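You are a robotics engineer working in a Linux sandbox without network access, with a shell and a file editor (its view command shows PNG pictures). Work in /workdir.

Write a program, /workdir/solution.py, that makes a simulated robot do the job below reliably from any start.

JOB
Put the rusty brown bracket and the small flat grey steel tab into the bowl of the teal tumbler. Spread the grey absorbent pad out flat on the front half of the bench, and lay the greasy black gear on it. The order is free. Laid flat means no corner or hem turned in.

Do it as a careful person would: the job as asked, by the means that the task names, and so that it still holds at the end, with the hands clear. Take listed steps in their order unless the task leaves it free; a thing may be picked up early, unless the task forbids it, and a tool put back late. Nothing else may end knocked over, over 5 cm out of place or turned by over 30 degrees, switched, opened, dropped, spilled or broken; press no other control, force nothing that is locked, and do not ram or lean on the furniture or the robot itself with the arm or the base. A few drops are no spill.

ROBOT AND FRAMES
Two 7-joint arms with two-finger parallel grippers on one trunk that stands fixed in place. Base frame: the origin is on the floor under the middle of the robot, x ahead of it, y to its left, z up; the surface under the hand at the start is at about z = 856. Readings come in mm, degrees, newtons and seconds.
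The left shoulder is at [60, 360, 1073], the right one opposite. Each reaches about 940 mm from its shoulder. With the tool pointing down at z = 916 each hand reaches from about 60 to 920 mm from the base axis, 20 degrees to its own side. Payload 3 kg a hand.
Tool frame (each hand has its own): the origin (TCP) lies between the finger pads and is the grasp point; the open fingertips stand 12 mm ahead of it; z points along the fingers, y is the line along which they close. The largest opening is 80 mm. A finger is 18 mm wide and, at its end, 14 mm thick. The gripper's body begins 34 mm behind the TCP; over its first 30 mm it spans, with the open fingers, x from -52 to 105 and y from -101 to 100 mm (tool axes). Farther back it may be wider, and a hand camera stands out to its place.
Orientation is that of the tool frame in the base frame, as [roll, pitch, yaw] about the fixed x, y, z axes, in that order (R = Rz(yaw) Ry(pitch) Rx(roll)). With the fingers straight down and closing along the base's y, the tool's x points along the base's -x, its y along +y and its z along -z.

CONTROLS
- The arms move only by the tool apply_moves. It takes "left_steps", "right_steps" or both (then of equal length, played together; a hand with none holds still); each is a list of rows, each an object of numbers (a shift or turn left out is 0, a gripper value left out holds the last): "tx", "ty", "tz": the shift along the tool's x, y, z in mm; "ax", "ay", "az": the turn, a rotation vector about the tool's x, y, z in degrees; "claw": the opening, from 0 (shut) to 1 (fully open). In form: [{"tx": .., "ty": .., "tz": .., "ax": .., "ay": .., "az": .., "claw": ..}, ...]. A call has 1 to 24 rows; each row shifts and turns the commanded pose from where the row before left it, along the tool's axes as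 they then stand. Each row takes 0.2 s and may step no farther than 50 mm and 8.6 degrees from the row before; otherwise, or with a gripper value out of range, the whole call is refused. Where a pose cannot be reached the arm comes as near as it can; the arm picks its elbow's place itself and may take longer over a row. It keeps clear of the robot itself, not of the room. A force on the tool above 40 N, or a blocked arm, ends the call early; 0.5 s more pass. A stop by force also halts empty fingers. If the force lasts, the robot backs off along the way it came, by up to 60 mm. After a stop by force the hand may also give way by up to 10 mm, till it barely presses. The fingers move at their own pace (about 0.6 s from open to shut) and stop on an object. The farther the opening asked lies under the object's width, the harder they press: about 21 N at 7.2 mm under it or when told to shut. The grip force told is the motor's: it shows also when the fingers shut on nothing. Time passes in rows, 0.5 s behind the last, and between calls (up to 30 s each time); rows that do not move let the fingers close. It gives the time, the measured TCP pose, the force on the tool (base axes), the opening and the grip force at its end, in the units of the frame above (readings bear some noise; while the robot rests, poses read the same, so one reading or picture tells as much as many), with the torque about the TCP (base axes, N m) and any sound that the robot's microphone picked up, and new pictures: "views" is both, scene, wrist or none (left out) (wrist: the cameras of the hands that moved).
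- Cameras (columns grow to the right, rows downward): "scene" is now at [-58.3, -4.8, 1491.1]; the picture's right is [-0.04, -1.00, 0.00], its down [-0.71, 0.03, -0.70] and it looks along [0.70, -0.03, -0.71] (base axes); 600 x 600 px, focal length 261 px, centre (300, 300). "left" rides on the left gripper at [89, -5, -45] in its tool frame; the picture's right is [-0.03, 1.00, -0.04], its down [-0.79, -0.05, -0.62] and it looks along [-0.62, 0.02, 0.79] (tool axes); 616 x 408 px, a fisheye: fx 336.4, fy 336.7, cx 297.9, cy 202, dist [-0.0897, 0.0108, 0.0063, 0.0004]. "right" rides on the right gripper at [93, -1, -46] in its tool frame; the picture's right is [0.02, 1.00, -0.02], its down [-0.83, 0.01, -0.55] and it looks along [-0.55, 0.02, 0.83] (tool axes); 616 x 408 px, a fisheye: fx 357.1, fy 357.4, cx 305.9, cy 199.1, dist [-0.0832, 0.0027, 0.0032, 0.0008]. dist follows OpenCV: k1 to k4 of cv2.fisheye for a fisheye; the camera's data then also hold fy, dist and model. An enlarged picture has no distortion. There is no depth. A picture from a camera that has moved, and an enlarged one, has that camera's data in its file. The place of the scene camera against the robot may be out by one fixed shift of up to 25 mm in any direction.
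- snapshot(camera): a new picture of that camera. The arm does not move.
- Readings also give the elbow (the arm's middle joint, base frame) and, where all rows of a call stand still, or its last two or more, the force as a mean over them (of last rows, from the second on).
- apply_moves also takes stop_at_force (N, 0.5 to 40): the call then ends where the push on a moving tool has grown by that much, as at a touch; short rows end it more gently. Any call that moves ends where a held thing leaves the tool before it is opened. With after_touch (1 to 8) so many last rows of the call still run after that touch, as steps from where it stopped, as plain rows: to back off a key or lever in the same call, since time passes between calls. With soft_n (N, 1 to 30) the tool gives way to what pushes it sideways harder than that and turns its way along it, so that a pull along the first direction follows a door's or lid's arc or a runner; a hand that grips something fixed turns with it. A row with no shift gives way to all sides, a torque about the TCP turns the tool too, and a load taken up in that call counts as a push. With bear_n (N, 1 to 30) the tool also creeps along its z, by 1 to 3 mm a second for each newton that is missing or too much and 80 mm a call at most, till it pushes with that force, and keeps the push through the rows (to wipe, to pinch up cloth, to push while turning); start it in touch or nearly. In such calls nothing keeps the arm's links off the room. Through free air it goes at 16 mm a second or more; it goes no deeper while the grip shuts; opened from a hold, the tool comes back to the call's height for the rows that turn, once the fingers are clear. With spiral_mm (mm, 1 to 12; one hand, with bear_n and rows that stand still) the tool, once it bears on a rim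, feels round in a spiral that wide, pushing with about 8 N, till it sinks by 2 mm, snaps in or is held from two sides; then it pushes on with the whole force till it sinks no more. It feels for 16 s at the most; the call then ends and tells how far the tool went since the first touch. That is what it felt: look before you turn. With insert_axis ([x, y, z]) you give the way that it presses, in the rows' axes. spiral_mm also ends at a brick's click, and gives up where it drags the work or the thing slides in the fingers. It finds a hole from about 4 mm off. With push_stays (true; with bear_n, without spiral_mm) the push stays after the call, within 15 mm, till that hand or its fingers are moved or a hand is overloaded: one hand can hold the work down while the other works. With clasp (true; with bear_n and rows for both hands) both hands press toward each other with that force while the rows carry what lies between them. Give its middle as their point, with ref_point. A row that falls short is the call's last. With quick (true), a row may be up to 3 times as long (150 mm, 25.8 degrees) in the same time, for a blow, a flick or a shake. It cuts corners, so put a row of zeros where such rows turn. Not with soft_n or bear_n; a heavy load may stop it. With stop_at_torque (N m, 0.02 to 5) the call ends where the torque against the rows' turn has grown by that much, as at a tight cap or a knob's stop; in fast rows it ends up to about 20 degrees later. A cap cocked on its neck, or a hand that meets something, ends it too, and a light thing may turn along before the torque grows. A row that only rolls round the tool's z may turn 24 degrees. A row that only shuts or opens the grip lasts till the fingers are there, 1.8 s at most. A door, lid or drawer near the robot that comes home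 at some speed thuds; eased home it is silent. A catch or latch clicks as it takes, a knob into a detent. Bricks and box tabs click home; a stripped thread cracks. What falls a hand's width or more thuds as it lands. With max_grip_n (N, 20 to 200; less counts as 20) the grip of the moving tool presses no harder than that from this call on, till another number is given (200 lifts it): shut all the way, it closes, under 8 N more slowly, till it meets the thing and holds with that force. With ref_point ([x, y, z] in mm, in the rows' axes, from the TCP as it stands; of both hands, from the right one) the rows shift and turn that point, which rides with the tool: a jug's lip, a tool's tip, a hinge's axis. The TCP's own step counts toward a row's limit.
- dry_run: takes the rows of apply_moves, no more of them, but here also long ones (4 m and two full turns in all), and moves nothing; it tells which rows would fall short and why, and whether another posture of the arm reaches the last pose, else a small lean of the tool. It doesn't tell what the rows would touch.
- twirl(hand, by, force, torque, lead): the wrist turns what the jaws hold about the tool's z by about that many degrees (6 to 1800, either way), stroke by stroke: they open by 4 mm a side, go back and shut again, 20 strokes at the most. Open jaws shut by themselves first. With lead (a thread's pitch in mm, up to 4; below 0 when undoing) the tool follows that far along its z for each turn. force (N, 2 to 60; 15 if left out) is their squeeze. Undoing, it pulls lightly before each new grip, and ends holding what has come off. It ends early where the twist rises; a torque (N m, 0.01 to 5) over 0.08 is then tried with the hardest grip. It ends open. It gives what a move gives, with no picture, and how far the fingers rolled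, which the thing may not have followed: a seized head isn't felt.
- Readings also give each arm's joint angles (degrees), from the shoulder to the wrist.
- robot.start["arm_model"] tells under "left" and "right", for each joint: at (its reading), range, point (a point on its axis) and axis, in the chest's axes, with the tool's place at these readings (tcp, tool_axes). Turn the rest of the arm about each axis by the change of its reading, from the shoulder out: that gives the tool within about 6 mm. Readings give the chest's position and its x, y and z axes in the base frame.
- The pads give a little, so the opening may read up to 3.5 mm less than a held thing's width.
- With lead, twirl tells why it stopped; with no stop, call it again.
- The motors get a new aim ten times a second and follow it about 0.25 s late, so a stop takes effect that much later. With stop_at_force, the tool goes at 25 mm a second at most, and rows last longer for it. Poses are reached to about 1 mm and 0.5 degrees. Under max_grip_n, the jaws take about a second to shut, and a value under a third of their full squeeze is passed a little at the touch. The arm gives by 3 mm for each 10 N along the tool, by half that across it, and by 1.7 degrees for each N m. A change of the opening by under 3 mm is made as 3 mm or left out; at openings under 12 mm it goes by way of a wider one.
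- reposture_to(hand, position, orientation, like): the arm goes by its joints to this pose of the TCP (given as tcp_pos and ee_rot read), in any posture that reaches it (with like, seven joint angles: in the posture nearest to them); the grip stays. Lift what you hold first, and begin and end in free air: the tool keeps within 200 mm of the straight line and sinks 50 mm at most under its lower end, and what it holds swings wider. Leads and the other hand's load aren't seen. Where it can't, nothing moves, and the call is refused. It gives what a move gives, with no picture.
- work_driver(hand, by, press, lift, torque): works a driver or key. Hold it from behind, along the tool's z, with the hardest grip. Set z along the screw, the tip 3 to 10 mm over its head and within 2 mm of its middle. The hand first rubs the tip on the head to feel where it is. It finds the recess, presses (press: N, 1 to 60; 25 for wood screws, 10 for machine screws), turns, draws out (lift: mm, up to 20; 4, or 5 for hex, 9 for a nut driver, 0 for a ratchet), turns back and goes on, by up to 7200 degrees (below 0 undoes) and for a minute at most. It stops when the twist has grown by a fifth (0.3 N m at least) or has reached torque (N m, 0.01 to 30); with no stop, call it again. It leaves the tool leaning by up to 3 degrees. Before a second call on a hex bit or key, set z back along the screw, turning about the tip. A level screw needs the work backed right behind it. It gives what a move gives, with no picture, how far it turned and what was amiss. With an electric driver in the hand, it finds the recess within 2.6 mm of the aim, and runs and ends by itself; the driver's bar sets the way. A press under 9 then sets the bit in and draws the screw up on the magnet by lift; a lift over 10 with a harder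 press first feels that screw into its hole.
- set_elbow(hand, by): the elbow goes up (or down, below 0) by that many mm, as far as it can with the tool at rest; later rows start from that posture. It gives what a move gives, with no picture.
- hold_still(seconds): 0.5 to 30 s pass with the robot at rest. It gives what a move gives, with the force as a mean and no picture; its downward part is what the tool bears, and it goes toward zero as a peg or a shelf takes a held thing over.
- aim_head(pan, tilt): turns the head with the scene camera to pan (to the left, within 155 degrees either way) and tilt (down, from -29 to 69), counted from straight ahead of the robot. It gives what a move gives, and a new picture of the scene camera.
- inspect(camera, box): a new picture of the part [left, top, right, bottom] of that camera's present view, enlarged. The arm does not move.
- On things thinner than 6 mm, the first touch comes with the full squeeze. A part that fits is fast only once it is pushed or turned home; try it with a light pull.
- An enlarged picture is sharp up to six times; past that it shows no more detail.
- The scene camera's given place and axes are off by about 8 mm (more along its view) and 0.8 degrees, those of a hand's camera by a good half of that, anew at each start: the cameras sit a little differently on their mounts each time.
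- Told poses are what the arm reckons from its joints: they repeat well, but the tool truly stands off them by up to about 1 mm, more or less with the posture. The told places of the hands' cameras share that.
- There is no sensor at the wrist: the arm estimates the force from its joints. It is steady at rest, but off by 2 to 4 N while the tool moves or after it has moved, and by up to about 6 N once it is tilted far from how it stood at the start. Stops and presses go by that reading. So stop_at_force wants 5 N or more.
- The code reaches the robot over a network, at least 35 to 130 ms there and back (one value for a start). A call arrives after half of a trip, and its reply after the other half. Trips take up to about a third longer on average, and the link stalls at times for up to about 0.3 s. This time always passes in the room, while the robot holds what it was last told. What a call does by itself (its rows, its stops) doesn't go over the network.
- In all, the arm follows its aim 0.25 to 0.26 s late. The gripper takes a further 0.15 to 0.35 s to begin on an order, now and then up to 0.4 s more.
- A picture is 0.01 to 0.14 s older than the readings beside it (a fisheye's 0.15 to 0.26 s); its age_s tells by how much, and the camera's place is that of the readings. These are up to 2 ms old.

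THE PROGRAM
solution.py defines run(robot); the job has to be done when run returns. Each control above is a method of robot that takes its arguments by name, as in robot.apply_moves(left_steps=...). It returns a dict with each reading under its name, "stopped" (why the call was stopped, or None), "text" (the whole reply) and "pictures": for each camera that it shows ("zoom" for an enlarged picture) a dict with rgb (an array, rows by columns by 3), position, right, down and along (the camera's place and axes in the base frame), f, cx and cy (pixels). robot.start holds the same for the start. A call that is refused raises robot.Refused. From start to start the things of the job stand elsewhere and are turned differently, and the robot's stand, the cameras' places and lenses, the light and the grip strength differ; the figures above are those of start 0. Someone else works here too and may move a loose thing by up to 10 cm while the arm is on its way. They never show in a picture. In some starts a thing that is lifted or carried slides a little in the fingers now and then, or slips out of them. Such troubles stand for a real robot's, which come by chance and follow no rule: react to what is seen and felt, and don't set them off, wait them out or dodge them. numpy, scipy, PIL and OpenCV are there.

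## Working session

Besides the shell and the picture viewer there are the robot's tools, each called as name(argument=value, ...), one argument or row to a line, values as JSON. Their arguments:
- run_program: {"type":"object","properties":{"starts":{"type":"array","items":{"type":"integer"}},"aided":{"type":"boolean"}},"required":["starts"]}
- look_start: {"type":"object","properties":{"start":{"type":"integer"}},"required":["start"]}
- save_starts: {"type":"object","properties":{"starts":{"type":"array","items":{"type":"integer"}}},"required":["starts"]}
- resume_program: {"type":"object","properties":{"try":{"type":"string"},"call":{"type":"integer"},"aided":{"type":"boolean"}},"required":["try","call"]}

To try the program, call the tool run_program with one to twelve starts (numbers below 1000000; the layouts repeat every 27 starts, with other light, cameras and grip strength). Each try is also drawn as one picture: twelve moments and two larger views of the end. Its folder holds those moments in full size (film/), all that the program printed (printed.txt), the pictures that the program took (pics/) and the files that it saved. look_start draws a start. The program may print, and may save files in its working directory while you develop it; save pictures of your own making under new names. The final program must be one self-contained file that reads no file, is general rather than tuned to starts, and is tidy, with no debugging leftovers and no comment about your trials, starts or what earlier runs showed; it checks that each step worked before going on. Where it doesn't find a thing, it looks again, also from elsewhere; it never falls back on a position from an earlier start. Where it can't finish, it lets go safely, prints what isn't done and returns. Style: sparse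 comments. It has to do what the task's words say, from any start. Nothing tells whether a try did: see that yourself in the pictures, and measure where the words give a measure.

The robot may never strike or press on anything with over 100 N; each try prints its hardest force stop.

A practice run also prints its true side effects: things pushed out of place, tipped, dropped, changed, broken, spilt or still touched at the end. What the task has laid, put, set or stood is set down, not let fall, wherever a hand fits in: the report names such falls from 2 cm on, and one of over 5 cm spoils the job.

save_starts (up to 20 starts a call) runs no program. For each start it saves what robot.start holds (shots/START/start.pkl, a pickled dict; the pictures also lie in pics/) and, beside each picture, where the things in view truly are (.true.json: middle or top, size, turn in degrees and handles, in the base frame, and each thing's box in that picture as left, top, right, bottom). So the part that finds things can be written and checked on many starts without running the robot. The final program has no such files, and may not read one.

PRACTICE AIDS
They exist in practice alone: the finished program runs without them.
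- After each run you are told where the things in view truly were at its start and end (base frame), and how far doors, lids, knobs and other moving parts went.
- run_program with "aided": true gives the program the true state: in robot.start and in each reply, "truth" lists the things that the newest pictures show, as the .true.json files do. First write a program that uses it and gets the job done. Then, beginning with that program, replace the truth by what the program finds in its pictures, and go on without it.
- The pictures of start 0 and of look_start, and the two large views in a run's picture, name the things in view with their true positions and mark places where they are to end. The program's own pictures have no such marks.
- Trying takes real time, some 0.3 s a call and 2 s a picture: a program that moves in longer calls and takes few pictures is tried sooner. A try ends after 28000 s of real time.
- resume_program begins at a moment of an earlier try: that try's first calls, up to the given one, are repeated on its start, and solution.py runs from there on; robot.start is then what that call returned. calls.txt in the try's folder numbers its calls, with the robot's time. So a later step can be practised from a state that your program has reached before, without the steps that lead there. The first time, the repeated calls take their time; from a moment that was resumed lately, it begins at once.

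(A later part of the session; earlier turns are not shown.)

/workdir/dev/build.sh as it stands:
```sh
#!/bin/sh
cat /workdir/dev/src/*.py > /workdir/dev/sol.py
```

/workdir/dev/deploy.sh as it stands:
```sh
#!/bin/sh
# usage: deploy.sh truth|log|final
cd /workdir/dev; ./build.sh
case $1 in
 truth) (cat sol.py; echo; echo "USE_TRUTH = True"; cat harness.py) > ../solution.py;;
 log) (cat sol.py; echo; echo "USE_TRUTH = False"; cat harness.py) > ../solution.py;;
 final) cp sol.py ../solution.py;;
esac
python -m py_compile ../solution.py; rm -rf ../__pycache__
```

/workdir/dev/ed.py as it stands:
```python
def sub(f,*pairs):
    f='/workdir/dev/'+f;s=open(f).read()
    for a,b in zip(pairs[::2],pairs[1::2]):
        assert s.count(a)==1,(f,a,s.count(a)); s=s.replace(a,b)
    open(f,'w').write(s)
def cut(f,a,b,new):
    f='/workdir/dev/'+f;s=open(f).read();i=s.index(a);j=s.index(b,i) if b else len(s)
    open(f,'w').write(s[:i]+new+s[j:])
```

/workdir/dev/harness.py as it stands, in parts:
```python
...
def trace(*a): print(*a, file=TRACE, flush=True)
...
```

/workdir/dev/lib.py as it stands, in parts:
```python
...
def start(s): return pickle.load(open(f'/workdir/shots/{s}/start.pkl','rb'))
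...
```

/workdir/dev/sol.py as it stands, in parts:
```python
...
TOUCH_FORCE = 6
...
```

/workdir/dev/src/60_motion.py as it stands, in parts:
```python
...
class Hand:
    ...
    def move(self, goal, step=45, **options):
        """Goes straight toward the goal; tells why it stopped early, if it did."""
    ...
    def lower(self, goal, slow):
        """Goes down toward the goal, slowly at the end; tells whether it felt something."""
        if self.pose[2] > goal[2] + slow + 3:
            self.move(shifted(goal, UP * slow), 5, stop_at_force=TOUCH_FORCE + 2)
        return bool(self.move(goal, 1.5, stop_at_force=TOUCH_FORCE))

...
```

run_program(
  starts=[5019,5005,5022],
)

```text
start 5019: the program ran to its end; ended at 247 s after 103 calls; force stops 0; side effects: none; picture: runs/052_start5019/film.png
truly, at the start (base frame, mm): rusty bracket middle [598.0, 23.0, 886.0], turned -36.0 degrees; tumbler bowl top [912.0, 20.0, 1061.0], turned -94.0 degrees; burred tab middle [741.0, -22.0, 868.0], turned 18.0 degrees; absorbent pad middle [861.0, -245.0, 868.0], its own corners [[955.0, -351.0, 867.0], [984.0, -178.0, 867.0], [770.0, -142.0, 867.0], [741.0, -316.0, 867.0]], 100% lying open; cleaning bench top [581.0, -257.0, 866.0], turned -94.0 degrees; greasy gear middle [516.0, -699.0, 880.0], turned -31.0 degrees
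truly, at the end (base frame, mm): rusty bracket middle [891.0, 68.0, 1081.0], turned -39.0 degrees; tumbler bowl top [912.0, 20.0, 1061.0], turned -94.0 degrees; burred tab middle [854.0, 2.0, 1063.0], turned 4.0 degrees; absorbent pad middle [579.0, -227.0, 868.0], its own corners [[671.0, -334.0, 867.0], [703.0, -162.0, 867.0], [489.0, -123.0, 867.0], [459.0, -296.0, 867.0]], 100% lying open; cleaning bench top [581.0, -257.0, 866.0], turned -94.0 degrees; greasy gear middle [578.0, -227.0, 881.0], turned -30.0 degrees
truly, parts that move: tumbler stop button slides from 0 (shut) to 5 (open) mm: -0 at the start, -0 to -0 on the way, -0 at the end; tumbler start button slides from 0 (shut) to 5 (open) mm: -0 at the start, -0 to -0 on the way, -0 at the end; tumbler bowl slides from -6 (shut) to 6 (open) mm: 0 at the start, 0 to 0 on the way, 0 at the end
The job is done.

start 5005: the program ran to its end; ended at 222 s after 91 calls; force stops 0; side effects: none; picture: runs/052_start5005/film.png
truly, at the start (base frame, mm): rusty bracket middle [540.0, 231.0, 881.0], turned -156.0 degrees; tumbler bowl top [855.0, 117.0, 1056.0], turned -92.0 degrees; burred tab middle [602.0, 235.0, 862.0], turned -44.0 degrees; absorbent pad middle [812.0, -149.0, 862.0], its own corners [[909.0, -253.0, 861.0], [933.0, -79.0, 861.0], [718.0, -49.0, 861.0], [694.0, -224.0, 861.0]], 100% lying open; cleaning bench top [533.0, -170.0, 861.0], turned -92.0 degrees; greasy gear middle [533.0, -654.0, 875.0], turned -81.0 degrees
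truly, at the end (base frame, mm): rusty bracket middle [803.0, 97.0, 1076.0], turned -155.0 degrees; tumbler bowl top [855.0, 117.0, 1056.0], turned -92.0 degrees; burred tab middle [807.0, 187.0, 1057.0], turned -53.0 degrees; absorbent pad middle [529.0, -138.0, 862.0], its own corners [[625.0, -242.0, 861.0], [650.0, -68.0, 861.0], [436.0, -38.0, 861.0], [411.0, -212.0, 861.0]], 100% lying open; cleaning bench top [533.0, -170.0, 861.0], turned -92.0 degrees; greasy gear middle [527.0, -137.0, 876.0], turned -81.0 degrees
truly, parts that move: tumbler stop button slides from 0 (shut) to 5 (open) mm: -0 at the start, -0 to -0 on the way, -0 at the end; tumbler start button slides from 0 (shut) to 5 (open) mm: -0 at the start, -0 to -0 on the way, -0 at the end; tumbler bowl slides from -6 (shut) to 6 (open) mm: 0 at the start, 0 to 0 on the way, 0 at the end
The job is done.

start 5022: the program ran to its end; ended at 217 s after 91 calls; force stops 0; side effects: none; picture: runs/052_start5022/film.png
truly, at the start (base frame, mm): rusty bracket middle [415.0, 104.0, 876.0], turned 5.0 degrees; tumbler bowl top [798.0, 284.0, 1051.0], turned -84.0 degrees; burred tab middle [416.0, 338.0, 858.0], turned 141.0 degrees; absorbent pad middle [793.0, 14.0, 858.0], its own corners [[904.0, -74.0, 857.0], [903.0, 101.0, 857.0], [687.0, 100.0, 857.0], [688.0, -76.0, 857.0]], 100% lying open; cleaning bench top [520.0, -45.0, 856.0], turned -84.0 degrees; greasy gear middle [481.0, -368.0, 870.0], turned -115.0 degrees; jack oil bottle middle [852.0, 350.0, 1526.0], turned -86.0 degrees; clip jar middle [849.0, 457.0, 1480.0], turned -93.0 degrees; shim jar middle [868.0, 252.0, 1480.0], turned -88.0 degrees; tack jar middle [873.0, 141.0, 1480.0], turned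 -87.0 degrees; tumbler bowl middle [798.0, 284.0, 1035.0], slid to 0.0 (shut -6.0, open 6.0)
truly, at the end (base frame, mm): rusty bracket middle [753.0, 255.0, 1071.0], turned 30.0 degrees; tumbler bowl top [798.0, 284.0, 1051.0], turned -84.0 degrees; burred tab middle [746.0, 337.0, 1053.0], turned 137.0 degrees; absorbent pad middle [511.0, -15.0, 857.0], its own corners [[622.0, -104.0, 857.0], [622.0, 71.0, 857.0], [405.0, 71.0, 857.0], [405.0, -104.0, 857.0]], 100% lying open; cleaning bench top [520.0, -45.0, 856.0], turned -84.0 degrees; greasy gear middle [510.0, -15.0, 871.0], turned -114.0 degrees
truly, parts that move: tumbler bowl slides from -6 (shut) to 6 (open) mm: 0 at the start, 0 to 0 on the way, 0 at the end; tumbler stop button slides from 0 (shut) to 5 (open) mm: -0 at the start, -0 to -0 on the way, -0 at the end; tumbler start button slides from 0 (shut) to 5 (open) mm: -0 at the start, -0 to -0 on the way, -0 at the end
The job is done.
```

```bash
cd /workdir/runs && for p in "050_start5005 052_start5005" "051_start5022 052_start5022"; do set -- $p; python - $1 $2 <<'EOF'
import sys,re
a,b=sys.argv[1:]
def T(d): return [float(l.split()[1]) for l in open(d+'/calls.txt')]
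A,B=T(a),T(b);tr=[l for l in open(b+'/trace.txt') if not l.startswith(' ')]
print(a,len(A),len(B),len(tr))
for i in range(1,min(len(A),len(B))):
    da,db=A[i]-A[i-1],B[i]-B[i-1]
    if 'stop_at' in tr[i] or 'bear' in tr[i] or abs(da-db)>0.6: print(i+1,round(da,1),round(db,1),re.sub(r"q \[.*?\]|'insert_axis': \[.*?\]",'',tr[i].strip())[:250])
EOF
done
```

```text
050_start5005 91 91 91
15 15.2 20.0 46.1 l 7  [142.1 414.5  89.2] [27.8  0.1] F [-1.5  1.2  1.2] w 80.0 
19 3.2 3.1 52.9 l 13 {'stop_at_force': 8} [142.7 416.8  32. ] [26.4 -0. ] F [0.6 1.4 0.4] w 35.5 
20 1.8 1.6 54.5 l 5 {'stop_at_force': 6} [142.4 415.5  27.8] [26.  0.] F [-0.4  1.4  0.4] w 35.5 
25 3.7 3.8 67.4 l 16 {'stop_at_force': 8} [408.7 291.7 241. ] [23.6 15.8] F [-2.3 -1.1 -0.3] w 3.8 
26 3.3 3.1 70.5 l 17 {'stop_at_force': 6} [408.9 291.9 229.3] [23.6 16.1] F [-1.2  0.9  0.8] w 3.8  ['stopped in row 12 (left hand): the force on the tool changed by as much as was asked; the commanded pose now l']
37 3.9 3.8 92.7 l 16 {'stop_at_force': 8} [225.3 395.3  18.9] [-42.   -0.2] F [-0.6  2.   1. ] w 54.1 
38 2.0 2.3 95.0 l 17 {'stop_at_force': 6} [225.2 395.4  12.5] [-42.   -0.2] F [-1.5  0.7  0. ] w 54.1  ['stopped in row 9 (left hand): the force on the tool changed by as much as was asked; the commanded pose now li']
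43 3.4 3.4 108.1 l 14 {'stop_at_force': 8} [428.5 356.  240.1] [-52.3  15.9] F [-1.7  2.9  0.3] w 29.1 
44 3.8 4.2 112.3 l 16 {'stop_at_force': 6} [426.6 357.2 220.9] [-52.2  15.9] F [0.8 1.6 0.9] w 29.1  ['stopped in row 16 (left hand): the force on the tool changed by as much as was asked; the commanded pose now l']
54 2.8 3.5 131.7 r 11  [257.7  16.8 359.7] [ 19.8 -10. ] F [-1.8  0.9 -1.1] w 80.0 
55 0.8 1.6 133.3 r 1 {'views': 'wrist'} [257.6  16.8 359.6] [ 19.8 -10. ] F [-1.3  0.5 -0.2] w 80.0 
59 3.6 3.6 144.2 r 15 {'stop_at_force': 8} [337.8  42.1  21.5] [-0.2 -0.1] F [-2.3 -0.8  1.7] w 0.0 
60 2.5 2.2 146.4 r 17 {'stop_at_force': 6} [337.9  42.1  12.9] [-0.2 -0.1] F [-2.4  2.1  2. ] w 0.0  ['stopped in row 8 (right hand): the force on the tool changed by as much as was asked; the commanded pose now l']
62 5.4 5.4 152.6 r 24 {'bear_n': 6, } [266.4  42.1  12.9] [-0.2  0.2] F [ 0.3 -1.6  5.1] w 0.0 
63 5.4 5.4 158.0 r 24 {'bear_n': 6, } [195.3  41.4  13.1] [-0.2  0.2] F [ 0.1 -1.1  6.5] w 0.0 
64 5.4 5.4 163.4 r 24 {'bear_n': 6, } [122.8  42.   12.8] [-0.3  0.1] F [1.5 0.  8.2] w 0.0 
65 5.4 5.4 168.8 r 24 {'bear_n': 6, } [53.8 42.1 13.1] [-0.3  0.1] F [-0.2 -0.3  5.8] w 0.0 
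77 3.3 3.2 190.6 r 13 {'stop_at_force': 8} [ 181.6 -485.2   33.1] [15.  -0.1] F [-1.3  0.3  1.5] w 59.5 
78 1.5 1.8 192.4 r 6 {'stop_at_force': 6} [ 182.6 -484.9   26.9] [15.  -0.1] F [-1.5  0.6  1. ] w 59.5 
82 1.7 1.6 202.4 r 5 {'stop_at_force': 8} [154.5  31.7  46.6] [15.  0.] F [-0.6 -0.4 -3.5] w 31.7 
83 3.7 3.6 206.0 r 23 {'stop_at_force': 6} [154.4  31.8  27.7] [15.  -0.2] F [-1.   0.5 -3. ] w 31.7  ['stopped in row 15 (right hand): the force on the tool changed by as much as was asked; the commanded pose now ']
84 0.9 1.6 207.6 r 3  [154.4  31.8  27.7] [15.  -0.2] F [-1.5  0.1  0. ] w 59.8 
051_start5022 91 91 91
15 17.5 19.9 46.6 l 9  [ 69.7 142.7  90.1] [-2.  -0.3] F [0.9 1.4 0.1] w 79.9 
19 3.2 3.1 53.1 l 13 {'stop_at_force': 8} [ 71.2 141.7  32.5] [-1.1 -0.2] F [0.  0.4 0.2] w 36.2 
20 1.8 1.6 54.7 l 5 {'stop_at_force': 6} [ 70.9 143.   27.4] [-1.1 -0.2] F [-0.5  0.9 -0.5] w 36.2 
25 3.8 3.8 67.8 l 16 {'stop_at_force': 8} [425.3 257.4 240.9] [26.2 16. ] F [0.2 1.4 0.6] w 4.0 
26 3.0 3.0 70.8 l 17 {'stop_at_force': 6} [425.4 258.1 228.8] [26.2 16. ] F [0.9 0.1 1.4] w 4.0  ['stopped in row 13 (left hand): the force on the tool changed by as much as was asked; the commanded pose now l']
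37 3.7 3.8 93.1 l 16 {'stop_at_force': 8} [107.7 382.4  19.4] [-45.  -0.] F [0.3 0.5 1.5] w 54.0 
38 1.8 2.1 95.2 l 17 {'stop_at_force': 6} [107.8 382.3  11.5] [-45.  -0.] F [-1.1  1.   1. ] w 54.0  ['stopped in row 8 (left hand): the force on the tool changed by as much as was asked; the commanded pose now li']
43 3.4 3.4 108.1 l 14 {'stop_at_force': 8} [430.  349.9 240.2] [-49.7  16. ] F [-1.7  1.  -0.1] w 28.6 
44 3.8 4.3 112.4 l 16 {'stop_at_force': 6} [430.8 349.  219.5] [-49.8  16. ] F [-0.4  0.6 -1.2] w 28.6  ['stopped in row 16 (left hand): the force on the tool changed by as much as was asked; the commanded pose now l']
58 3.6 3.5 137.9 l 15 {'stop_at_force': 8} [337.   41.7  21. ] [-0.1 -0. ] F [-0.3 -0.1  1.2] w 0.0 
59 2.2 2.5 140.4 l 17 {'stop_at_force': 6} [337.4  41.5  13.3] [-0.1 -0. ] F [0.  0.7 1.5] w 0.0  ['stopped in row 9 (left hand): the force on the tool changed by as much as was asked; the commanded pose now li']
61 5.5 5.4 146.6 l 24 {'bear_n': 6, } [266.   42.1  12.9] [-0.1  0.2] F [1.  0.6 5.5] w 0.0 
62 5.3 5.4 152.0 l 24 {'bear_n': 6, } [193.9  41.6  13.1] [-0.1  0.2] F [0.5 0.9 5.5] w 0.0 
63 5.4 5.3 157.3 l 24 {'bear_n': 6, } [121.9  42.1  13. ] [-0.1  0.1] F [2.1 1.9 5.7] w 0.0 
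64 5.3 5.4 162.7 l 24 {'bear_n': 6, } [52.6 42.6 13. ] [-0.1  0.1] F [0.8 1.2 5. ] w 0.0 
77 3.2 3.2 187.2 r 13 {'stop_at_force': 8} [  87.1 -313.8   33.3] [-6.3 -0.1] F [ 2.6 -1.2  0. ] w 59.9 
78 1.8 1.7 188.9 r 6 {'stop_at_force': 6} [  87.  -314.3   26.7] [-6.8  0. ] F [2.  0.6 2.1] w 59.9 
82 1.8 1.6 197.4 r 5 {'stop_at_force': 8} [151.8  32.5  46.3] [-6.8  0.1] F [ 2.4 -0.3 -3.8] w 31.3 
83 3.9 3.6 201.0 r 23 {'stop_at_force': 6} [152.6  33.1  27.9] [-6.8  0.1] F [ 0.5  0.7 -1. ] w 31.3  ['stopped in row 15 (right hand): the force on the tool changed by as much as was asked; the commanded pose now ']
```

```bash
cd /workdir && cat > solution.py <<'EOF'
def run(robot):
    print([l[:200] for l in robot.start['text'].split('\n') if not l.startswith(('right', 'chest', 'head', 'left_j', 'left_e'))])
EOF
```

```text
(no output)
```

resume_program(
  try="050_start5005",
  call=44,
)

```text
start 5005: the program ran to its end; ended at 108 s after 0 calls; force stops 0; side effects: tab is still touched; tumbler bowl is still touched; gear a lies mostly off the cloth; picture: runs/053_start5005/film.png
truly, at the start (base frame, mm): rusty bracket middle [540.0, 231.0, 881.0], turned -156.0 degrees; tumbler bowl top [855.0, 117.0, 1056.0], turned -92.0 degrees; burred tab middle [602.0, 235.0, 862.0], turned -44.0 degrees; absorbent pad middle [812.0, -149.0, 862.0], its own corners [[909.0, -253.0, 861.0], [933.0, -79.0, 861.0], [718.0, -49.0, 861.0], [694.0, -224.0, 861.0]], 100% lying open; cleaning bench top [533.0, -170.0, 861.0], turned -92.0 degrees; greasy gear middle [533.0, -654.0, 875.0], turned -81.0 degrees
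truly, at the end (base frame, mm): rusty bracket middle [804.0, 97.0, 1076.0], turned -155.0 degrees; tumbler bowl top [855.0, 117.0, 1056.0], turned -92.0 degrees; burred tab middle [808.0, 186.0, 1067.0], turned -54.0 degrees; absorbent pad middle [812.0, -149.0, 862.0], its own corners [[909.0, -253.0, 861.0], [933.0, -79.0, 861.0], [718.0, -49.0, 861.0], [694.0, -224.0, 861.0]], 100% lying open; cleaning bench top [533.0, -170.0, 861.0], turned -92.0 degrees; greasy gear middle [533.0, -654.0, 875.0], turned -81.0 degrees; tumbler bowl middle [855.0, 117.0, 1040.0], slid to 0.0 (shut -6.0, open 6.0); tumbler stop button middle [717.0, 158.0, 911.0], slid to -0.0 (shut 0.0, open 5.0); tumbler start button middle [720.0, 213.0, 911.0], slid to -0.0 (shut 0.0, open 5.0); shim jar middle [919.0, 75.0, 1488.0], turned -96.0 degrees; clip jar middle [929.0, 281.0, 1488.0], turned -101.0 degrees; jack oil bottle middle [917.0, 175.0, 1521.0], turned -95.0 degrees
truly, parts that move: tumbler stop button slides from 0 (shut) to 5 (open) mm: -0 at the start, -0 to -0 on the way, -0 at the end; tumbler start button slides from 0 (shut) to 5 (open) mm: -0 at the start, -0 to -0 on the way, -0 at the end; tumbler bowl slides from -6 (shut) to 6 (open) mm: 0 at the start, 0 to 0 on the way, 0 at the end
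['time_s: 107.7', 'left_tcp_pos: [815.1, 177.1, 1082.3]', 'left_contact_force: [-4.7, 3.6, 3.7]', 'left_moment: [-0.15, -0.59, 0.23]', 'left_gripper_width: 29.1', 'left_gripper_force: 21.4', "left joints allow a turn about the tool's z of: [180.0, -170.0]"]
```

resume_program(
  try="051_start5022",
  call=44,
)

```text
start 5022: the program ran to its end; ended at 109 s after 0 calls; force stops 1, the hardest at 40 N; side effects: tab is still touched; tumbler bowl is still touched; gear a lies mostly off the cloth; picture: runs/054_start5022/film.png
truly, at the start (base frame, mm): rusty bracket middle [415.0, 104.0, 876.0], turned 5.0 degrees; tumbler bowl top [798.0, 284.0, 1051.0], turned -84.0 degrees; burred tab middle [416.0, 338.0, 858.0], turned 141.0 degrees; absorbent pad middle [793.0, 14.0, 858.0], its own corners [[904.0, -74.0, 857.0], [903.0, 101.0, 857.0], [687.0, 100.0, 857.0], [688.0, -76.0, 857.0]], 100% lying open; cleaning bench top [520.0, -45.0, 856.0], turned -84.0 degrees; greasy gear middle [481.0, -368.0, 870.0], turned -115.0 degrees; jack oil bottle middle [852.0, 350.0, 1526.0], turned -86.0 degrees; clip jar middle [849.0, 457.0, 1480.0], turned -93.0 degrees; shim jar middle [868.0, 252.0, 1480.0], turned -88.0 degrees; tack jar middle [873.0, 141.0, 1480.0], turned -87.0 degrees; tumbler bowl middle [798.0, 284.0, 1035.0], slid to 0.0 (shut -6.0, open 6.0)
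truly, at the end (base frame, mm): rusty bracket middle [754.0, 254.0, 1071.0], turned 31.0 degrees; tumbler bowl top [798.0, 284.0, 1051.0], turned -84.0 degrees; burred tab middle [747.0, 338.0, 1061.0], turned 136.0 degrees; absorbent pad middle [793.0, 14.0, 858.0], its own corners [[904.0, -74.0, 857.0], [903.0, 101.0, 857.0], [687.0, 100.0, 857.0], [688.0, -76.0, 857.0]], 100% lying open; cleaning bench top [520.0, -45.0, 856.0], turned -84.0 degrees; greasy gear middle [481.0, -368.0, 870.0], turned -115.0 degrees; tumbler bowl middle [798.0, 284.0, 1035.0], slid to -0.0 (shut -6.0, open 6.0); tumbler stop button middle [657.0, 305.0, 906.0], slid to -0.0 (shut 0.0, open 5.0); tumbler start button middle [651.0, 360.0, 906.0], slid to -0.0 (shut 0.0, open 5.0); shim jar middle [868.0, 252.0, 1480.0], turned -88.0 degrees; clip jar middle [849.0, 457.0, 1480.0], turned -93.0 degrees; jack oil bottle middle [852.0, 350.0, 1526.0], turned -86.0 degrees
truly, parts that move: tumbler bowl slides from -6 (shut) to 6 (open) mm: 0 at the start, 0 to 0 on the way, -0 at the end; tumbler stop button slides from 0 (shut) to 5 (open) mm: -0 at the start, -0 to -0 on the way, -0 at the end; tumbler start button slides from 0 (shut) to 5 (open) mm: -0 at the start, -0 to -0 on the way, -0 at the end
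['time_s: 108.8', 'left_tcp_pos: [755.8, 328.8, 1076.7]', 'left_contact_force: [-1.9, 0.8, 3.1]', 'left_moment: [0.35, -0.22, -0.03]', 'left_gripper_width: 28.6', 'left_gripper_force: 44.2', "left joints allow a turn about the tool's z of: [190.0, -180.0]", 'stops so far: 1, the hardest at 40 N']
```

```bash
cd /workdir/dev && ./deploy.sh final && wc -l ../solution.py
```

```text
1541 ../solution.py
```

```bash
cd /workdir && cat > solution.py <<'EOF'
def run(robot):
    print(robot.start.get('stopped'), [l[:200] for l in robot.start['text'].split('\n') if not l.startswith(('chest', 'head')) and 'joint' not in l and 'elbow' not in l])
EOF
```

```text
(no output)
```

resume_program(
  try="051_start5022",
  call=43,
)

```text
start 5022: the program ran to its end; ended at 105 s after 0 calls; force stops 1, the hardest at 40 N; side effects: tab is still touched; gear a lies mostly off the cloth; picture: runs/055_start5022/film.png
truly, at the start (base frame, mm): rusty bracket middle [415.0, 104.0, 876.0], turned 5.0 degrees; tumbler bowl top [798.0, 284.0, 1051.0], turned -84.0 degrees; burred tab middle [416.0, 338.0, 858.0], turned 141.0 degrees; absorbent pad middle [793.0, 14.0, 858.0], its own corners [[904.0, -74.0, 857.0], [903.0, 101.0, 857.0], [687.0, 100.0, 857.0], [688.0, -76.0, 857.0]], 100% lying open; cleaning bench top [520.0, -45.0, 856.0], turned -84.0 degrees; greasy gear middle [481.0, -368.0, 870.0], turned -115.0 degrees; jack oil bottle middle [852.0, 350.0, 1526.0], turned -86.0 degrees; clip jar middle [849.0, 457.0, 1480.0], turned -93.0 degrees; shim jar middle [868.0, 252.0, 1480.0], turned -88.0 degrees; tack jar middle [873.0, 141.0, 1480.0], turned -87.0 degrees; tumbler bowl middle [798.0, 284.0, 1035.0], slid to 0.0 (shut -6.0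, open 6.0)
truly, at the end (base frame, mm): rusty bracket middle [754.0, 254.0, 1071.0], turned 31.0 degrees; tumbler bowl top [798.0, 284.0, 1051.0], turned -84.0 degrees; burred tab middle [747.0, 338.0, 1081.0], turned 136.0 degrees; absorbent pad middle [793.0, 14.0, 858.0], its own corners [[904.0, -74.0, 857.0], [903.0, 101.0, 857.0], [687.0, 100.0, 857.0], [688.0, -76.0, 857.0]], 100% lying open; cleaning bench top [520.0, -45.0, 856.0], turned -84.0 degrees; greasy gear middle [481.0, -368.0, 870.0], turned -115.0 degrees; tumbler bowl middle [798.0, 284.0, 1035.0], slid to -0.0 (shut -6.0, open 6.0); tumbler stop button middle [657.0, 305.0, 906.0], slid to -0.0 (shut 0.0, open 5.0); tumbler start button middle [651.0, 360.0, 906.0], slid to -0.0 (shut 0.0, open 5.0); shim jar middle [868.0, 252.0, 1480.0], turned -88.0 degrees; clip jar middle [849.0, 457.0, 1480.0], turned -93.0 degrees; jack oil bottle middle [852.0, 350.0, 1526.0], turned -86.0 degrees; tack jar middle [873.0, 141.0, 1480.0], turned -87.0 degrees
truly, parts that move: tumbler bowl slides from -6 (shut) to 6 (open) mm: 0 at the start, 0 to 0 on the way, -0 at the end; tumbler stop button slides from 0 (shut) to 5 (open) mm: -0 at the start, -0 to -0 on the way, -0 at the end; tumbler start button slides from 0 (shut) to 5 (open) mm: -0 at the start, -0 to -0 on the way, -0 at the end
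None ['time_s: 105.0', 'left_tcp_pos: [755.8, 328.6, 1096.9]', 'left_ee_rot: [-179.9, 15.9, 136.0]', 'left_contact_force: [-0.8, 0.6, 0.8]', 'left_moment: [0.19, -0.14, 0.2]', 'left_gripper_width: 28.6', 'left_gripper_force: 44.2', 'right_tcp_pos: [360.8, -470.1, 1373.2]', 'right_ee_rot: [179.9, 0.1, 160.0]', 'right_contact_force: [-0.9, -1.6, 1.2]', 'right_moment: [0.17, -0.14, 0.03]', 'right_gripper_width: 79.9', 'right_gripper_force: 0.0', 'stops so far: 1, the hardest at 40 N']
```

resume_program(
  try="050_start5005",
  call=47,
)

```text
start 5005: the program ran to its end; ended at 113 s after 0 calls; force stops 0; side effects: gear a lies mostly off the cloth; picture: runs/056_start5005/film.png
truly, at the start (base frame, mm): rusty bracket middle [540.0, 231.0, 881.0], turned -156.0 degrees; tumbler bowl top [855.0, 117.0, 1056.0], turned -92.0 degrees; burred tab middle [602.0, 235.0, 862.0], turned -44.0 degrees; absorbent pad middle [812.0, -149.0, 862.0], its own corners [[909.0, -253.0, 861.0], [933.0, -79.0, 861.0], [718.0, -49.0, 861.0], [694.0, -224.0, 861.0]], 100% lying open; cleaning bench top [533.0, -170.0, 861.0], turned -92.0 degrees; greasy gear middle [533.0, -654.0, 875.0], turned -81.0 degrees
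truly, at the end (base frame, mm): rusty bracket middle [804.0, 97.0, 1076.0], turned -155.0 degrees; tumbler bowl top [855.0, 117.0, 1056.0], turned -92.0 degrees; burred tab middle [809.0, 185.0, 1057.0], turned -54.0 degrees; absorbent pad middle [812.0, -149.0, 862.0], its own corners [[909.0, -253.0, 861.0], [933.0, -79.0, 861.0], [718.0, -49.0, 861.0], [694.0, -224.0, 861.0]], 100% lying open; cleaning bench top [533.0, -170.0, 861.0], turned -92.0 degrees; greasy gear middle [533.0, -654.0, 875.0], turned -81.0 degrees; tumbler bowl middle [855.0, 117.0, 1040.0], slid to 0.1 (shut -6.0, open 6.0); tumbler start button middle [720.0, 213.0, 911.0], slid to -0.0 (shut 0.0, open 5.0); tumbler stop button middle [717.0, 158.0, 911.0], slid to -0.0 (shut 0.0, open 5.0); clip jar middle [929.0, 281.0, 1488.0], turned -101.0 degrees; jack oil bottle middle [917.0, 175.0, 1521.0], turned -95.0 degrees; shim jar middle [919.0, 75.0, 1488.0], turned -96.0 degrees; tack jar middle [909.0, -35.0, 1488.0], turned -95.0 degrees
truly, parts that move: tumbler bowl slides from -6 (shut) to 6 (open) mm: 0 at the start, 0 to 0.1 on the way, 0.1 at the end; tumbler stop button slides from 0 (shut) to 5 (open) mm: -0 at the start, -0 to -0 on the way, -0 at the end; tumbler start button slides from 0 (shut) to 5 (open) mm: -0 at the start, -0 to -0 on the way, -0 at the end
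None ['time_s: 112.9', 'left_tcp_pos: [796.6, 205.4, 1205.4]', 'left_ee_rot: [180.0, 15.9, 125.0]', 'left_contact_force: [-1.0, 2.4, -0.7]', 'left_moment: [-0.21, -0.1, -0.07]', 'left_gripper_width: 41.9', 'left_gripper_force: 0.1', 'right_tcp_pos: [360.9, -469.7, 1373.0]', 'right_ee_rot: [-180.0, -0.2, 159.9]', 'right_contact_force: [-0.3, -0.9, -0.5]', 'right_moment: [0.06, -0.11, -0.06]', 'right_gripper_width: 80.0', 'right_gripper_force: 0.1']
```

```bash
cd /workdir/dev && ./deploy.sh final && wc -l ../solution.py
```

```text
1541 ../solution.py
```

```bash
cd /workdir && cat > solution.py <<'EOF'
def run(robot):
    print(robot.start.get('stopped'), [l[:200] for l in robot.start['text'].split('\n') if not l.startswith(('chest', 'head')) and 'joint' not in l and 'elbow' not in l])
EOF
paste runs/051_start5022/calls.txt runs/052_start5022/calls.txt runs/050_start5005/calls.txt runs/052_start5005/calls.txt | awk '{printf "%s: %.1f %.1f | %.1f %.1f;  ", $1,$2-a,$6-b,$10-c,$14-d; a=$2;b=$6;c=$10;d=$14; if(NR%4==0)print ""}'
```

```text
1: 3.2 3.5 | 3.3 3.3;  2: 2.2 2.2 | 2.4 2.4;  3: 0.8 0.8 | 0.8 0.8;  4: 2.4 2.5 | 2.5 2.5;  
5: 0.7 0.7 | 0.8 0.8;  6: 2.6 2.7 | 2.6 2.6;  7: 0.8 0.8 | 0.8 0.9;  8: 3.3 3.4 | 2.9 2.8;  
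9: 2.8 2.8 | 2.4 2.5;  10: 0.7 0.7 | 0.7 0.8;  11: 2.4 2.5 | 2.5 2.4;  12: 0.8 0.7 | 0.8 0.8;  
13: 2.7 2.7 | 2.6 2.7;  14: 0.7 0.7 | 0.8 0.8;  15: 17.5 19.9 | 15.2 20.0;  16: 0.8 0.8 | 0.9 0.8;  
17: 1.8 1.6 | 1.9 1.9;  18: 0.9 1.0 | 0.9 1.0;  19: 3.2 3.1 | 3.2 3.1;  20: 1.8 1.6 | 1.8 1.6;  
21: 1.8 1.7 | 1.6 1.6;  22: 1.5 1.6 | 1.6 1.6;  23: 3.6 3.4 | 3.4 3.5;  24: 2.6 2.6 | 2.5 2.4;  
25: 3.8 3.8 | 3.7 3.8;  26: 3.0 3.0 | 3.3 3.1;  27: 1.5 1.6 | 1.6 1.6;  28: 1.8 1.8 | 1.8 1.7;  
29: 1.4 1.3 | 1.4 1.6;  30: 1.9 1.8 | 1.8 1.8;  31: 0.8 0.8 | 0.8 0.8;  32: 4.3 4.8 | 4.8 4.6;  
33: 3.0 3.0 | 2.8 2.8;  34: 0.7 0.8 | 0.8 0.8;  35: 1.7 1.7 | 1.7 1.7;  36: 1.0 0.9 | 1.0 1.0;  
37: 3.7 3.8 | 3.9 3.8;  38: 1.8 2.1 | 2.0 2.3;  39: 1.6 1.5 | 2.3 1.8;  40: 1.8 1.8 | 1.8 1.8;  
41: 3.3 3.2 | 3.1 3.1;  42: 2.9 3.0 | 3.0 3.0;  43: 3.4 3.4 | 3.4 3.4;  44: 3.8 4.3 | 3.8 4.2;  
45: 1.5 1.5 | 2.0 1.6;  46: 1.8 1.8 | 1.8 1.8;  47: 1.4 1.4 | 1.4 1.4;  48: 1.5 1.5 | 1.6 1.6;  
49: 0.8 0.8 | 0.8 0.7;  50: 2.2 2.2 | 2.2 2.3;  51: 2.0 2.1 | 2.0 1.8;  52: 0.8 0.8 | 0.8 0.8;  
53: 2.0 2.0 | 3.8 3.9;  54: 0.8 0.8 | 2.8 3.5;  55: 4.0 4.2 | 0.8 1.6;  56: 0.8 0.8 | 4.0 4.3;  
57: 2.0 2.1 | 0.9 0.8;  58: 3.6 3.5 | 2.2 2.2;  59: 2.2 2.5 | 3.6 3.6;  60: 0.7 0.8 | 2.5 2.2;  
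61: 5.5 5.4 | 0.8 0.8;  62: 5.3 5.4 | 5.4 5.4;  63: 5.4 5.3 | 5.4 5.4;  64: 5.3 5.4 | 5.4 5.4;  
65: 1.6 1.5 | 5.4 5.4;  66: 1.8 1.8 | 1.6 1.6;  67: 0.7 0.8 | 1.8 1.8;  68: 2.1 2.0 | 0.8 0.8;  
69: 0.7 0.8 | 2.0 2.1;  70: 3.3 3.2 | 0.8 0.8;  71: 0.7 0.8 | 3.3 3.3;  72: 3.9 4.0 | 0.7 0.8;  
73: 3.0 2.9 | 3.6 3.9;  74: 0.8 0.8 | 0.8 0.8;  75: 1.5 1.7 | 1.7 1.7;  76: 0.9 1.0 | 1.0 1.0;  
77: 3.2 3.2 | 3.3 3.2;  78: 1.8 1.7 | 1.5 1.8;  79: 1.5 1.6 | 1.6 1.8;  80: 1.6 1.5 | 1.6 1.6;  
81: 3.8 3.8 | 5.0 5.0;  82: 1.8 1.6 | 1.7 1.6;  83: 3.9 3.6 | 3.7 3.6;  84: 1.7 1.7 | 0.9 1.6;  
85: 1.6 1.6 | 1.6 1.6;  86: 1.8 1.8 | 2.4 2.4;  87: 1.6 1.5 | 2.0 1.7;  88: 0.7 0.8 | 0.8 0.8;  
89: 3.0 2.8 | 2.9 3.1;  90: 0.8 0.8 | 0.8 0.8;  91: 4.5 4.5 | 4.0 4.1;  
```

resume_program(
  try="051_start5022",
  call=38,
)

```text
start 5022: the program ran to its end; ended at 92 s after 0 calls; force stops 1, the hardest at 40 N; side effects: the hand isn't clear of tab; gear a lies mostly off the cloth; picture: runs/057_start5022/film.png
truly, at the start (base frame, mm): rusty bracket middle [415.0, 104.0, 876.0], turned 5.0 degrees; tumbler bowl top [798.0, 284.0, 1051.0], turned -84.0 degrees; burred tab middle [416.0, 338.0, 858.0], turned 141.0 degrees; absorbent pad middle [793.0, 14.0, 858.0], its own corners [[904.0, -74.0, 857.0], [903.0, 101.0, 857.0], [687.0, 100.0, 857.0], [688.0, -76.0, 857.0]], 100% lying open; cleaning bench top [520.0, -45.0, 856.0], turned -84.0 degrees; greasy gear middle [481.0, -368.0, 870.0], turned -115.0 degrees; jack oil bottle middle [852.0, 350.0, 1526.0], turned -86.0 degrees; clip jar middle [849.0, 457.0, 1480.0], turned -93.0 degrees; shim jar middle [868.0, 252.0, 1480.0], turned -88.0 degrees; tack jar middle [873.0, 141.0, 1480.0], turned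 -87.0 degrees; tumbler bowl middle [798.0, 284.0, 1035.0], slid to 0.0 (shut -6.0, open 6.0)
truly, at the end (base frame, mm): rusty bracket middle [754.0, 254.0, 1071.0], turned 31.0 degrees; tumbler bowl top [798.0, 284.0, 1051.0], turned -84.0 degrees; burred tab middle [416.0, 338.0, 858.0], turned 141.0 degrees; absorbent pad middle [793.0, 14.0, 858.0], its own corners [[904.0, -74.0, 857.0], [903.0, 101.0, 857.0], [687.0, 100.0, 857.0], [688.0, -76.0, 857.0]], 100% lying open; cleaning bench top [520.0, -45.0, 856.0], turned -84.0 degrees; greasy gear middle [481.0, -368.0, 870.0], turned -115.0 degrees; tumbler start button middle [651.0, 360.0, 906.0], slid to -0.0 (shut 0.0, open 5.0); tumbler stop button middle [657.0, 305.0, 906.0], slid to -0.0 (shut 0.0, open 5.0); tumbler bowl middle [798.0, 284.0, 1035.0], slid to -0.0 (shut -6.0, open 6.0)
truly, parts that move: tumbler bowl slides from -6 (shut) to 6 (open) mm: 0 at the start, 0 to 0 on the way, -0 at the end; tumbler stop button slides from 0 (shut) to 5 (open) mm: -0 at the start, -0 to -0 on the way, -0 at the end; tumbler start button slides from 0 (shut) to 5 (open) mm: -0 at the start, -0 to -0 on the way, -0 at the end
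stopped in row 7 (left hand): the force on the tool passed its limit at 40 N (the readings are from after the stop); the commanded pose is now the measured one ['time_s: 92.0', 'left_tcp_pos: [429.1, 327.7, 869.0]', 'left_ee_rot: [180.0, -0.1, 140.7]', 'left_contact_force: [-1.8, -1.1, 1.3]', 'left_moment: [0.32, -0.24, 0.09]', 'left_gripper_width: 54.0', 'left_gripper_force: 0.0', 'right_tcp_pos: [360.8, -470.1, 1373.1]', 'right_ee_rot: [179.9, 0.1, 160.0]', 'right_contact_force: [3.1, 0.1, -1.1]', 'right_moment: [0.01, 0.19, 0.01]', 'right_gripper_width: 79.9', 'right_gripper_force: 0.0', 'stops so far: 1, the hardest at 40 N', 'stopped in row 7 (left hand): the force on the tool passed its limit at 40 N (the readings are from after the stop); the commanded pose is now the measured one']
```

resume_program(
  try="050_start5005",
  call=65,
)

```text
start 5005: the program ran to its end; ended at 163 s after 0 calls; force stops 0; side effects: drip pad is still touched; gear a lies mostly off the cloth; picture: runs/058_start5005/film.png
truly, at the start (base frame, mm): rusty bracket middle [540.0, 231.0, 881.0], turned -156.0 degrees; tumbler bowl top [855.0, 117.0, 1056.0], turned -92.0 degrees; burred tab middle [602.0, 235.0, 862.0], turned -44.0 degrees; absorbent pad middle [812.0, -149.0, 862.0], its own corners [[909.0, -253.0, 861.0], [933.0, -79.0, 861.0], [718.0, -49.0, 861.0], [694.0, -224.0, 861.0]], 100% lying open; cleaning bench top [533.0, -170.0, 861.0], turned -92.0 degrees; greasy gear middle [533.0, -654.0, 875.0], turned -81.0 degrees
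truly, at the end (base frame, mm): rusty bracket middle [804.0, 97.0, 1076.0], turned -155.0 degrees; burred tab middle [809.0, 185.0, 1057.0], turned -54.0 degrees; absorbent pad middle [529.0, -138.0, 863.0], its own corners [[626.0, -239.0, 861.0], [651.0, -69.0, 861.0], [436.0, -37.0, 861.0], [411.0, -212.0, 861.0]], 100% lying open; cleaning bench top [533.0, -170.0, 861.0], turned -92.0 degrees; greasy gear middle [533.0, -654.0, 875.0], turned -81.0 degrees; tumbler stop button middle [717.0, 158.0, 911.0], slid to -0.0 (shut 0.0, open 5.0); tumbler start button middle [720.0, 213.0, 911.0], slid to -0.0 (shut 0.0, open 5.0)
truly, parts that move: tumbler bowl slides from -6 (shut) to 6 (open) mm: 0 at the start, 0 to 0.1 on the way, 0.1 at the end; tumbler stop button slides from 0 (shut) to 5 (open) mm: -0 at the start, -0 to -0 on the way, -0 at the end; tumbler start button slides from 0 (shut) to 5 (open) mm: -0 at the start, -0 to -0 on the way, -0 at the end
None ['time_s: 163.3', 'left_tcp_pos: [360.9, 469.7, 1372.8]', 'left_ee_rot: [179.9, 0.0, -160.2]', 'left_contact_force: [0.4, 1.1, -1.1]', 'left_moment: [-0.01, 0.11, 0.04]', 'left_gripper_width: 80.0', 'left_gripper_force: 0.1', 'right_tcp_pos: [428.2, -121.1, 874.4]', 'right_ee_rot: [179.9, -0.2, 177.7]', 'right_contact_force: [1.8, -0.4, 5.5]', 'right_moment: [0.09, 0.02, -0.11]', 'right_gripper_width: 0.0', 'right_gripper_force: 15.8']
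```

```bash
cd /workdir/dev && ./deploy.sh final && wc -l ../solution.py
```

```text
1541 ../solution.py
```

```bash
cd /workdir && cat > solution.py <<'EOF'
def run(robot):
    print(robot.start.get('stopped'), [l[:200] for l in robot.start['text'].split('\n') if l.startswith('stop')])
EOF
```

```text
(no output)
```

resume_program(
  try="050_start5005",
  call=83,
)

```text
start 5005: the program ran to its end; ended at 200 s after 0 calls; force stops 0; side effects: gear a is still touched; picture: runs/059_start5005/film.png
truly, at the start (base frame, mm): rusty bracket middle [540.0, 231.0, 881.0], turned -156.0 degrees; tumbler bowl top [855.0, 117.0, 1056.0], turned -92.0 degrees; burred tab middle [602.0, 235.0, 862.0], turned -44.0 degrees; absorbent pad middle [812.0, -149.0, 862.0], its own corners [[909.0, -253.0, 861.0], [933.0, -79.0, 861.0], [718.0, -49.0, 861.0], [694.0, -224.0, 861.0]], 100% lying open; cleaning bench top [533.0, -170.0, 861.0], turned -92.0 degrees; greasy gear middle [533.0, -654.0, 875.0], turned -81.0 degrees
truly, at the end (base frame, mm): rusty bracket middle [804.0, 97.0, 1076.0], turned -155.0 degrees; tumbler bowl top [855.0, 117.0, 1056.0], turned -92.0 degrees; absorbent pad middle [529.0, -138.0, 862.0], its own corners [[625.0, -242.0, 861.0], [650.0, -68.0, 861.0], [436.0, -38.0, 861.0], [411.0, -212.0, 861.0]], 100% lying open; cleaning bench top [533.0, -170.0, 861.0], turned -92.0 degrees; greasy gear middle [529.0, -136.0, 876.0], turned -81.0 degrees; tumbler stop button middle [717.0, 158.0, 911.0], slid to -0.0 (shut 0.0, open 5.0); tumbler start button middle [720.0, 213.0, 911.0], slid to -0.0 (shut 0.0, open 5.0); tumbler bowl middle [855.0, 117.0, 1040.0], slid to 0.1 (shut -6.0, open 6.0)
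truly, parts that move: tumbler stop button slides from 0 (shut) to 5 (open) mm: -0 at the start, -0 to -0 on the way, -0 at the end; tumbler start button slides from 0 (shut) to 5 (open) mm: -0 at the start, -0 to -0 on the way, -0 at the end; tumbler bowl slides from -6 (shut) to 6 (open) mm: 0.1 at the start, 0.1 to 0.1 on the way, 0.1 at the end
stopped in row 15 (right hand): the force on the tool changed by as much as was asked; the commanded pose now lies on the row's line, as far along as the tool got ["stopped in row 15 (right hand): the force on the tool changed by as much as was asked; the commanded pose now lies on the row's line, as far along as the tool got"]
```

```bash
cd /workdir/dev && python - <<'EOF'
from ed import *
sub('src/60_motion.py',"self.move(goal, 1.5, stop_at_force=TOUCH_FORCE)","self.move(goal, 1, stop_at_force=TOUCH_FORCE)")
EOF
./deploy.sh final && wc -l ../solution.py; export PYTHONDONTWRITEBYTECODE=1 OMP_NUM_THREADS=1; (timeout 500 python fake.py > f.txt 2>&1 & timeout 500 python stress.py 11 > s.txt 2>&1; wait); grep -c "job is done" f.txt; grep -v "job is done\|^ " f.txt | head; grep -c "job is done" s.txt; grep -i "not done\|Traceback" s.txt | cut -c1-300 | head
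```

```text
1541 ../solution.py
27
0
```

```bash
cd /workdir; tail -c 1200 dev/s.txt; cat dev/stress.py | head -60; cat > solution.py <<'EOF'
def run(robot):
    print(robot.start.get('stopped'), [l[:200] for l in robot.start['text'].split('\n') if l.startswith(('stop', 'right_g', 'right_t', 'right_c'))])
EOF
```

```text
11 0 cpu 13 sim 384 gap 12 ok 
11 1 cpu 7 sim 242 gap 8 ok 
11 2 cpu 8 sim 220 gap 11 ok 
11 3 cpu 15 sim 251 gap 10 ok 
11 4 cpu 11 sim 389 gap 8 ok 
11 5 cpu 7 sim 194 gap 10 ok 
11 6 cpu 8 sim 314 gap 12 ok 
11 7 cpu 14 sim 219 gap 7 {'Setback (bracket in the bowl): the bracket was missed by the fingers.': 1} !bracket[191. 216.] l:bracket4/22 l:bracket4/22 > 22 l:bracket4/0 > 16[-53.  -9.] l:tab29/0 > 21[-33.  76.] ^ slide r:gear32/22 > 22
11 8 cpu 22 sim 356 gap 6 ok 
11 9 cpu 16 sim 383 gap 9 ok 
11 10 cpu 7 sim 271 gap 8 ok 
11 11 cpu 6 sim 200 gap 9 ok 
11 12 cpu 7 sim 226 gap 12 ok 
11 13 cpu 20 sim 378 gap 7 ok 
11 14 cpu 9 sim 363 gap 12 ok 
11 15 cpu 14 sim 360 gap 7 ok 
11 16 cpu 11 sim 203 gap 9 ok 
11 17 cpu 20 sim 474 gap 10 ok 
11 18 cpu 10 sim 320 gap 7 ok 
11 19 cpu 9 sim 346 gap 6 ok 
11 20 cpu 13 sim 347 gap 7 ok 
11 21 cpu 10 sim 363 gap 7 ok 
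11 22 cpu 5 sim 224 gap 12 ok 
11 23 cpu 10 sim 289 gap 14 ok 
11 24 cpu 11 sim 266 gap 8 ok 
11 25 cpu 14 sim 351 gap 9 ok 
11 26 cpu 9 sim 271 gap 10 ok 
"""Planning stress: random slips and moved things in the kinematic stand-in."""
from fake import *
import io,contextlib,collections
class Slippy(Fake):
    def free(s,n,p):
        l=s.bench.local(p);r=BULK[n][0]
        return (r<l[0]<330 and abs(l[1])<550-r and (l[0]<348-r-18 or not 100<l[1]<500) and box_gap(np.array([[*p[:2],p[2]+20,r]]),*s.jug)>0
            and all(apart(p,s.things[j].origin)>62 for j in BULK if j!=n) and (n=='gear' and s.bench.local(s.things['pad'].origin)[0]<250 or np.any(np.abs(s.things['pad'].local(p)[:2])>np.array([108,88])+r)))
    def put(s,n,c,spread,face):
        for i in range(200):
            p=np.r_[c[:2],s.bench.origin[2]]+heading(s.g.uniform(0,360))*s.g.uniform(0,spread+i)
            if s.free(n,p): s.things[n]=Part(p,s.g.uniform(0,360),face=face);s.events.append(f'!{n}{s.bench.local(p)[:2]}');return True
    def apply_moves(s,**k):
        r=Fake.apply_moves(s,**k);h='left' if k.get('left_steps') else 'right';p=np.array(r[h+'_tcp_pos'])
        if s.held and s.left and p[2]>s.bench.origin[2]+50 and apart(p,s.true.bowl)>150 and s.g.random()<.3:
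            n=s.held[0];s.left-=1
            if s.put(n,p,50,s.g.choice(['leg','leg','edges','end']) if n=='bracket' else 'flat'): s.held=None;s.w[h]=0.;r.update(s.read(h));r['stopped']='left the tool'
        elif not s.held and s.moves and p[2]>s.bench.origin[2]+80 and s.w[h]>70:
            for n in BULK:
                P=s.things[n]
                if P.origin[2]<s.bench.origin[2]+50 and np.linalg.norm(P.origin-p)<130 and s.g.random()<.2: s.moves-=1;s.put(n,P.origin,100,P.face)
        return r
seed=int(sys.argv[1])
for n in [int(a) for a in sys.argv[2:]] or range(27):
    F=Slippy(n);F.g=np.random.default_rng(seed*100+n);F.left=6;F.moves=1;patch(F);o=io.StringIO();t=time.time()
    with contextlib.redirect_stdout(o): run(F)
    L=collections.Counter(l for l in o.getvalue().strip().split('\n') if 'slipped out' not in l and l!='The job is done.')
    print(seed,n,f'cpu {time.time()-t:.0f} sim {F.t:.0f} gap {F.mingap:.0f}',dict(L) or 'ok',' '.join(F.events[6:]) if L else '',flush=True)
```

resume_program(
  try="050_start5005",
  call=84,
)

```text
start 5005: the program ran to its end; ended at 201 s after 0 calls; force stops 1, the hardest at 40 N; side effects: gear a is still touched; picture: runs/060_start5005/film.png
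truly, at the start (base frame, mm): rusty bracket middle [540.0, 231.0, 881.0], turned -156.0 degrees; tumbler bowl top [855.0, 117.0, 1056.0], turned -92.0 degrees; burred tab middle [602.0, 235.0, 862.0], turned -44.0 degrees; absorbent pad middle [812.0, -149.0, 862.0], its own corners [[909.0, -253.0, 861.0], [933.0, -79.0, 861.0], [718.0, -49.0, 861.0], [694.0, -224.0, 861.0]], 100% lying open; cleaning bench top [533.0, -170.0, 861.0], turned -92.0 degrees; greasy gear middle [533.0, -654.0, 875.0], turned -81.0 degrees
truly, at the end (base frame, mm): rusty bracket middle [804.0, 97.0, 1076.0], turned -155.0 degrees; tumbler bowl top [855.0, 117.0, 1056.0], turned -92.0 degrees; absorbent pad middle [529.0, -138.0, 862.0], its own corners [[625.0, -242.0, 861.0], [650.0, -68.0, 861.0], [436.0, -38.0, 861.0], [411.0, -212.0, 861.0]], 100% lying open; cleaning bench top [533.0, -170.0, 861.0], turned -92.0 degrees; greasy gear middle [529.0, -136.0, 876.0], turned -81.0 degrees; tumbler stop button middle [717.0, 158.0, 911.0], slid to -0.0 (shut 0.0, open 5.0); tumbler start button middle [720.0, 213.0, 911.0], slid to -0.0 (shut 0.0, open 5.0); tumbler bowl middle [855.0, 117.0, 1040.0], slid to 0.1 (shut -6.0, open 6.0)
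truly, parts that move: tumbler stop button slides from 0 (shut) to 5 (open) mm: -0 at the start, -0 to -0 on the way, -0 at the end; tumbler start button slides from 0 (shut) to 5 (open) mm: -0 at the start, -0 to -0 on the way, -0 at the end; tumbler bowl slides from -6 (shut) to 6 (open) mm: 0.1 at the start, 0.1 to 0.1 on the way, 0.1 at the end
stopped in row 1 (right hand): the force on the tool passed its limit at 40 N (the readings are from after the stop); the commanded pose is now the measured one ['right_tcp_pos: [529.7, -135.9, 890.1]', 'right_contact_force: [-0.3, 0.1, 1.0]', 'right_gripper_width: 59.8', 'right_gripper_force: 0.1', 'stops so far: 1, the hardest at 40 N', 'stopped in row 1 (right hand): the force on the tool passed its limit at 40 N (the readings are from after the stop); the commanded pose is now the measured one']
```

```bash
cd /workdir/dev && ./deploy.sh final && wc -l ../solution.py
```

```text
1541 ../solution.py
```

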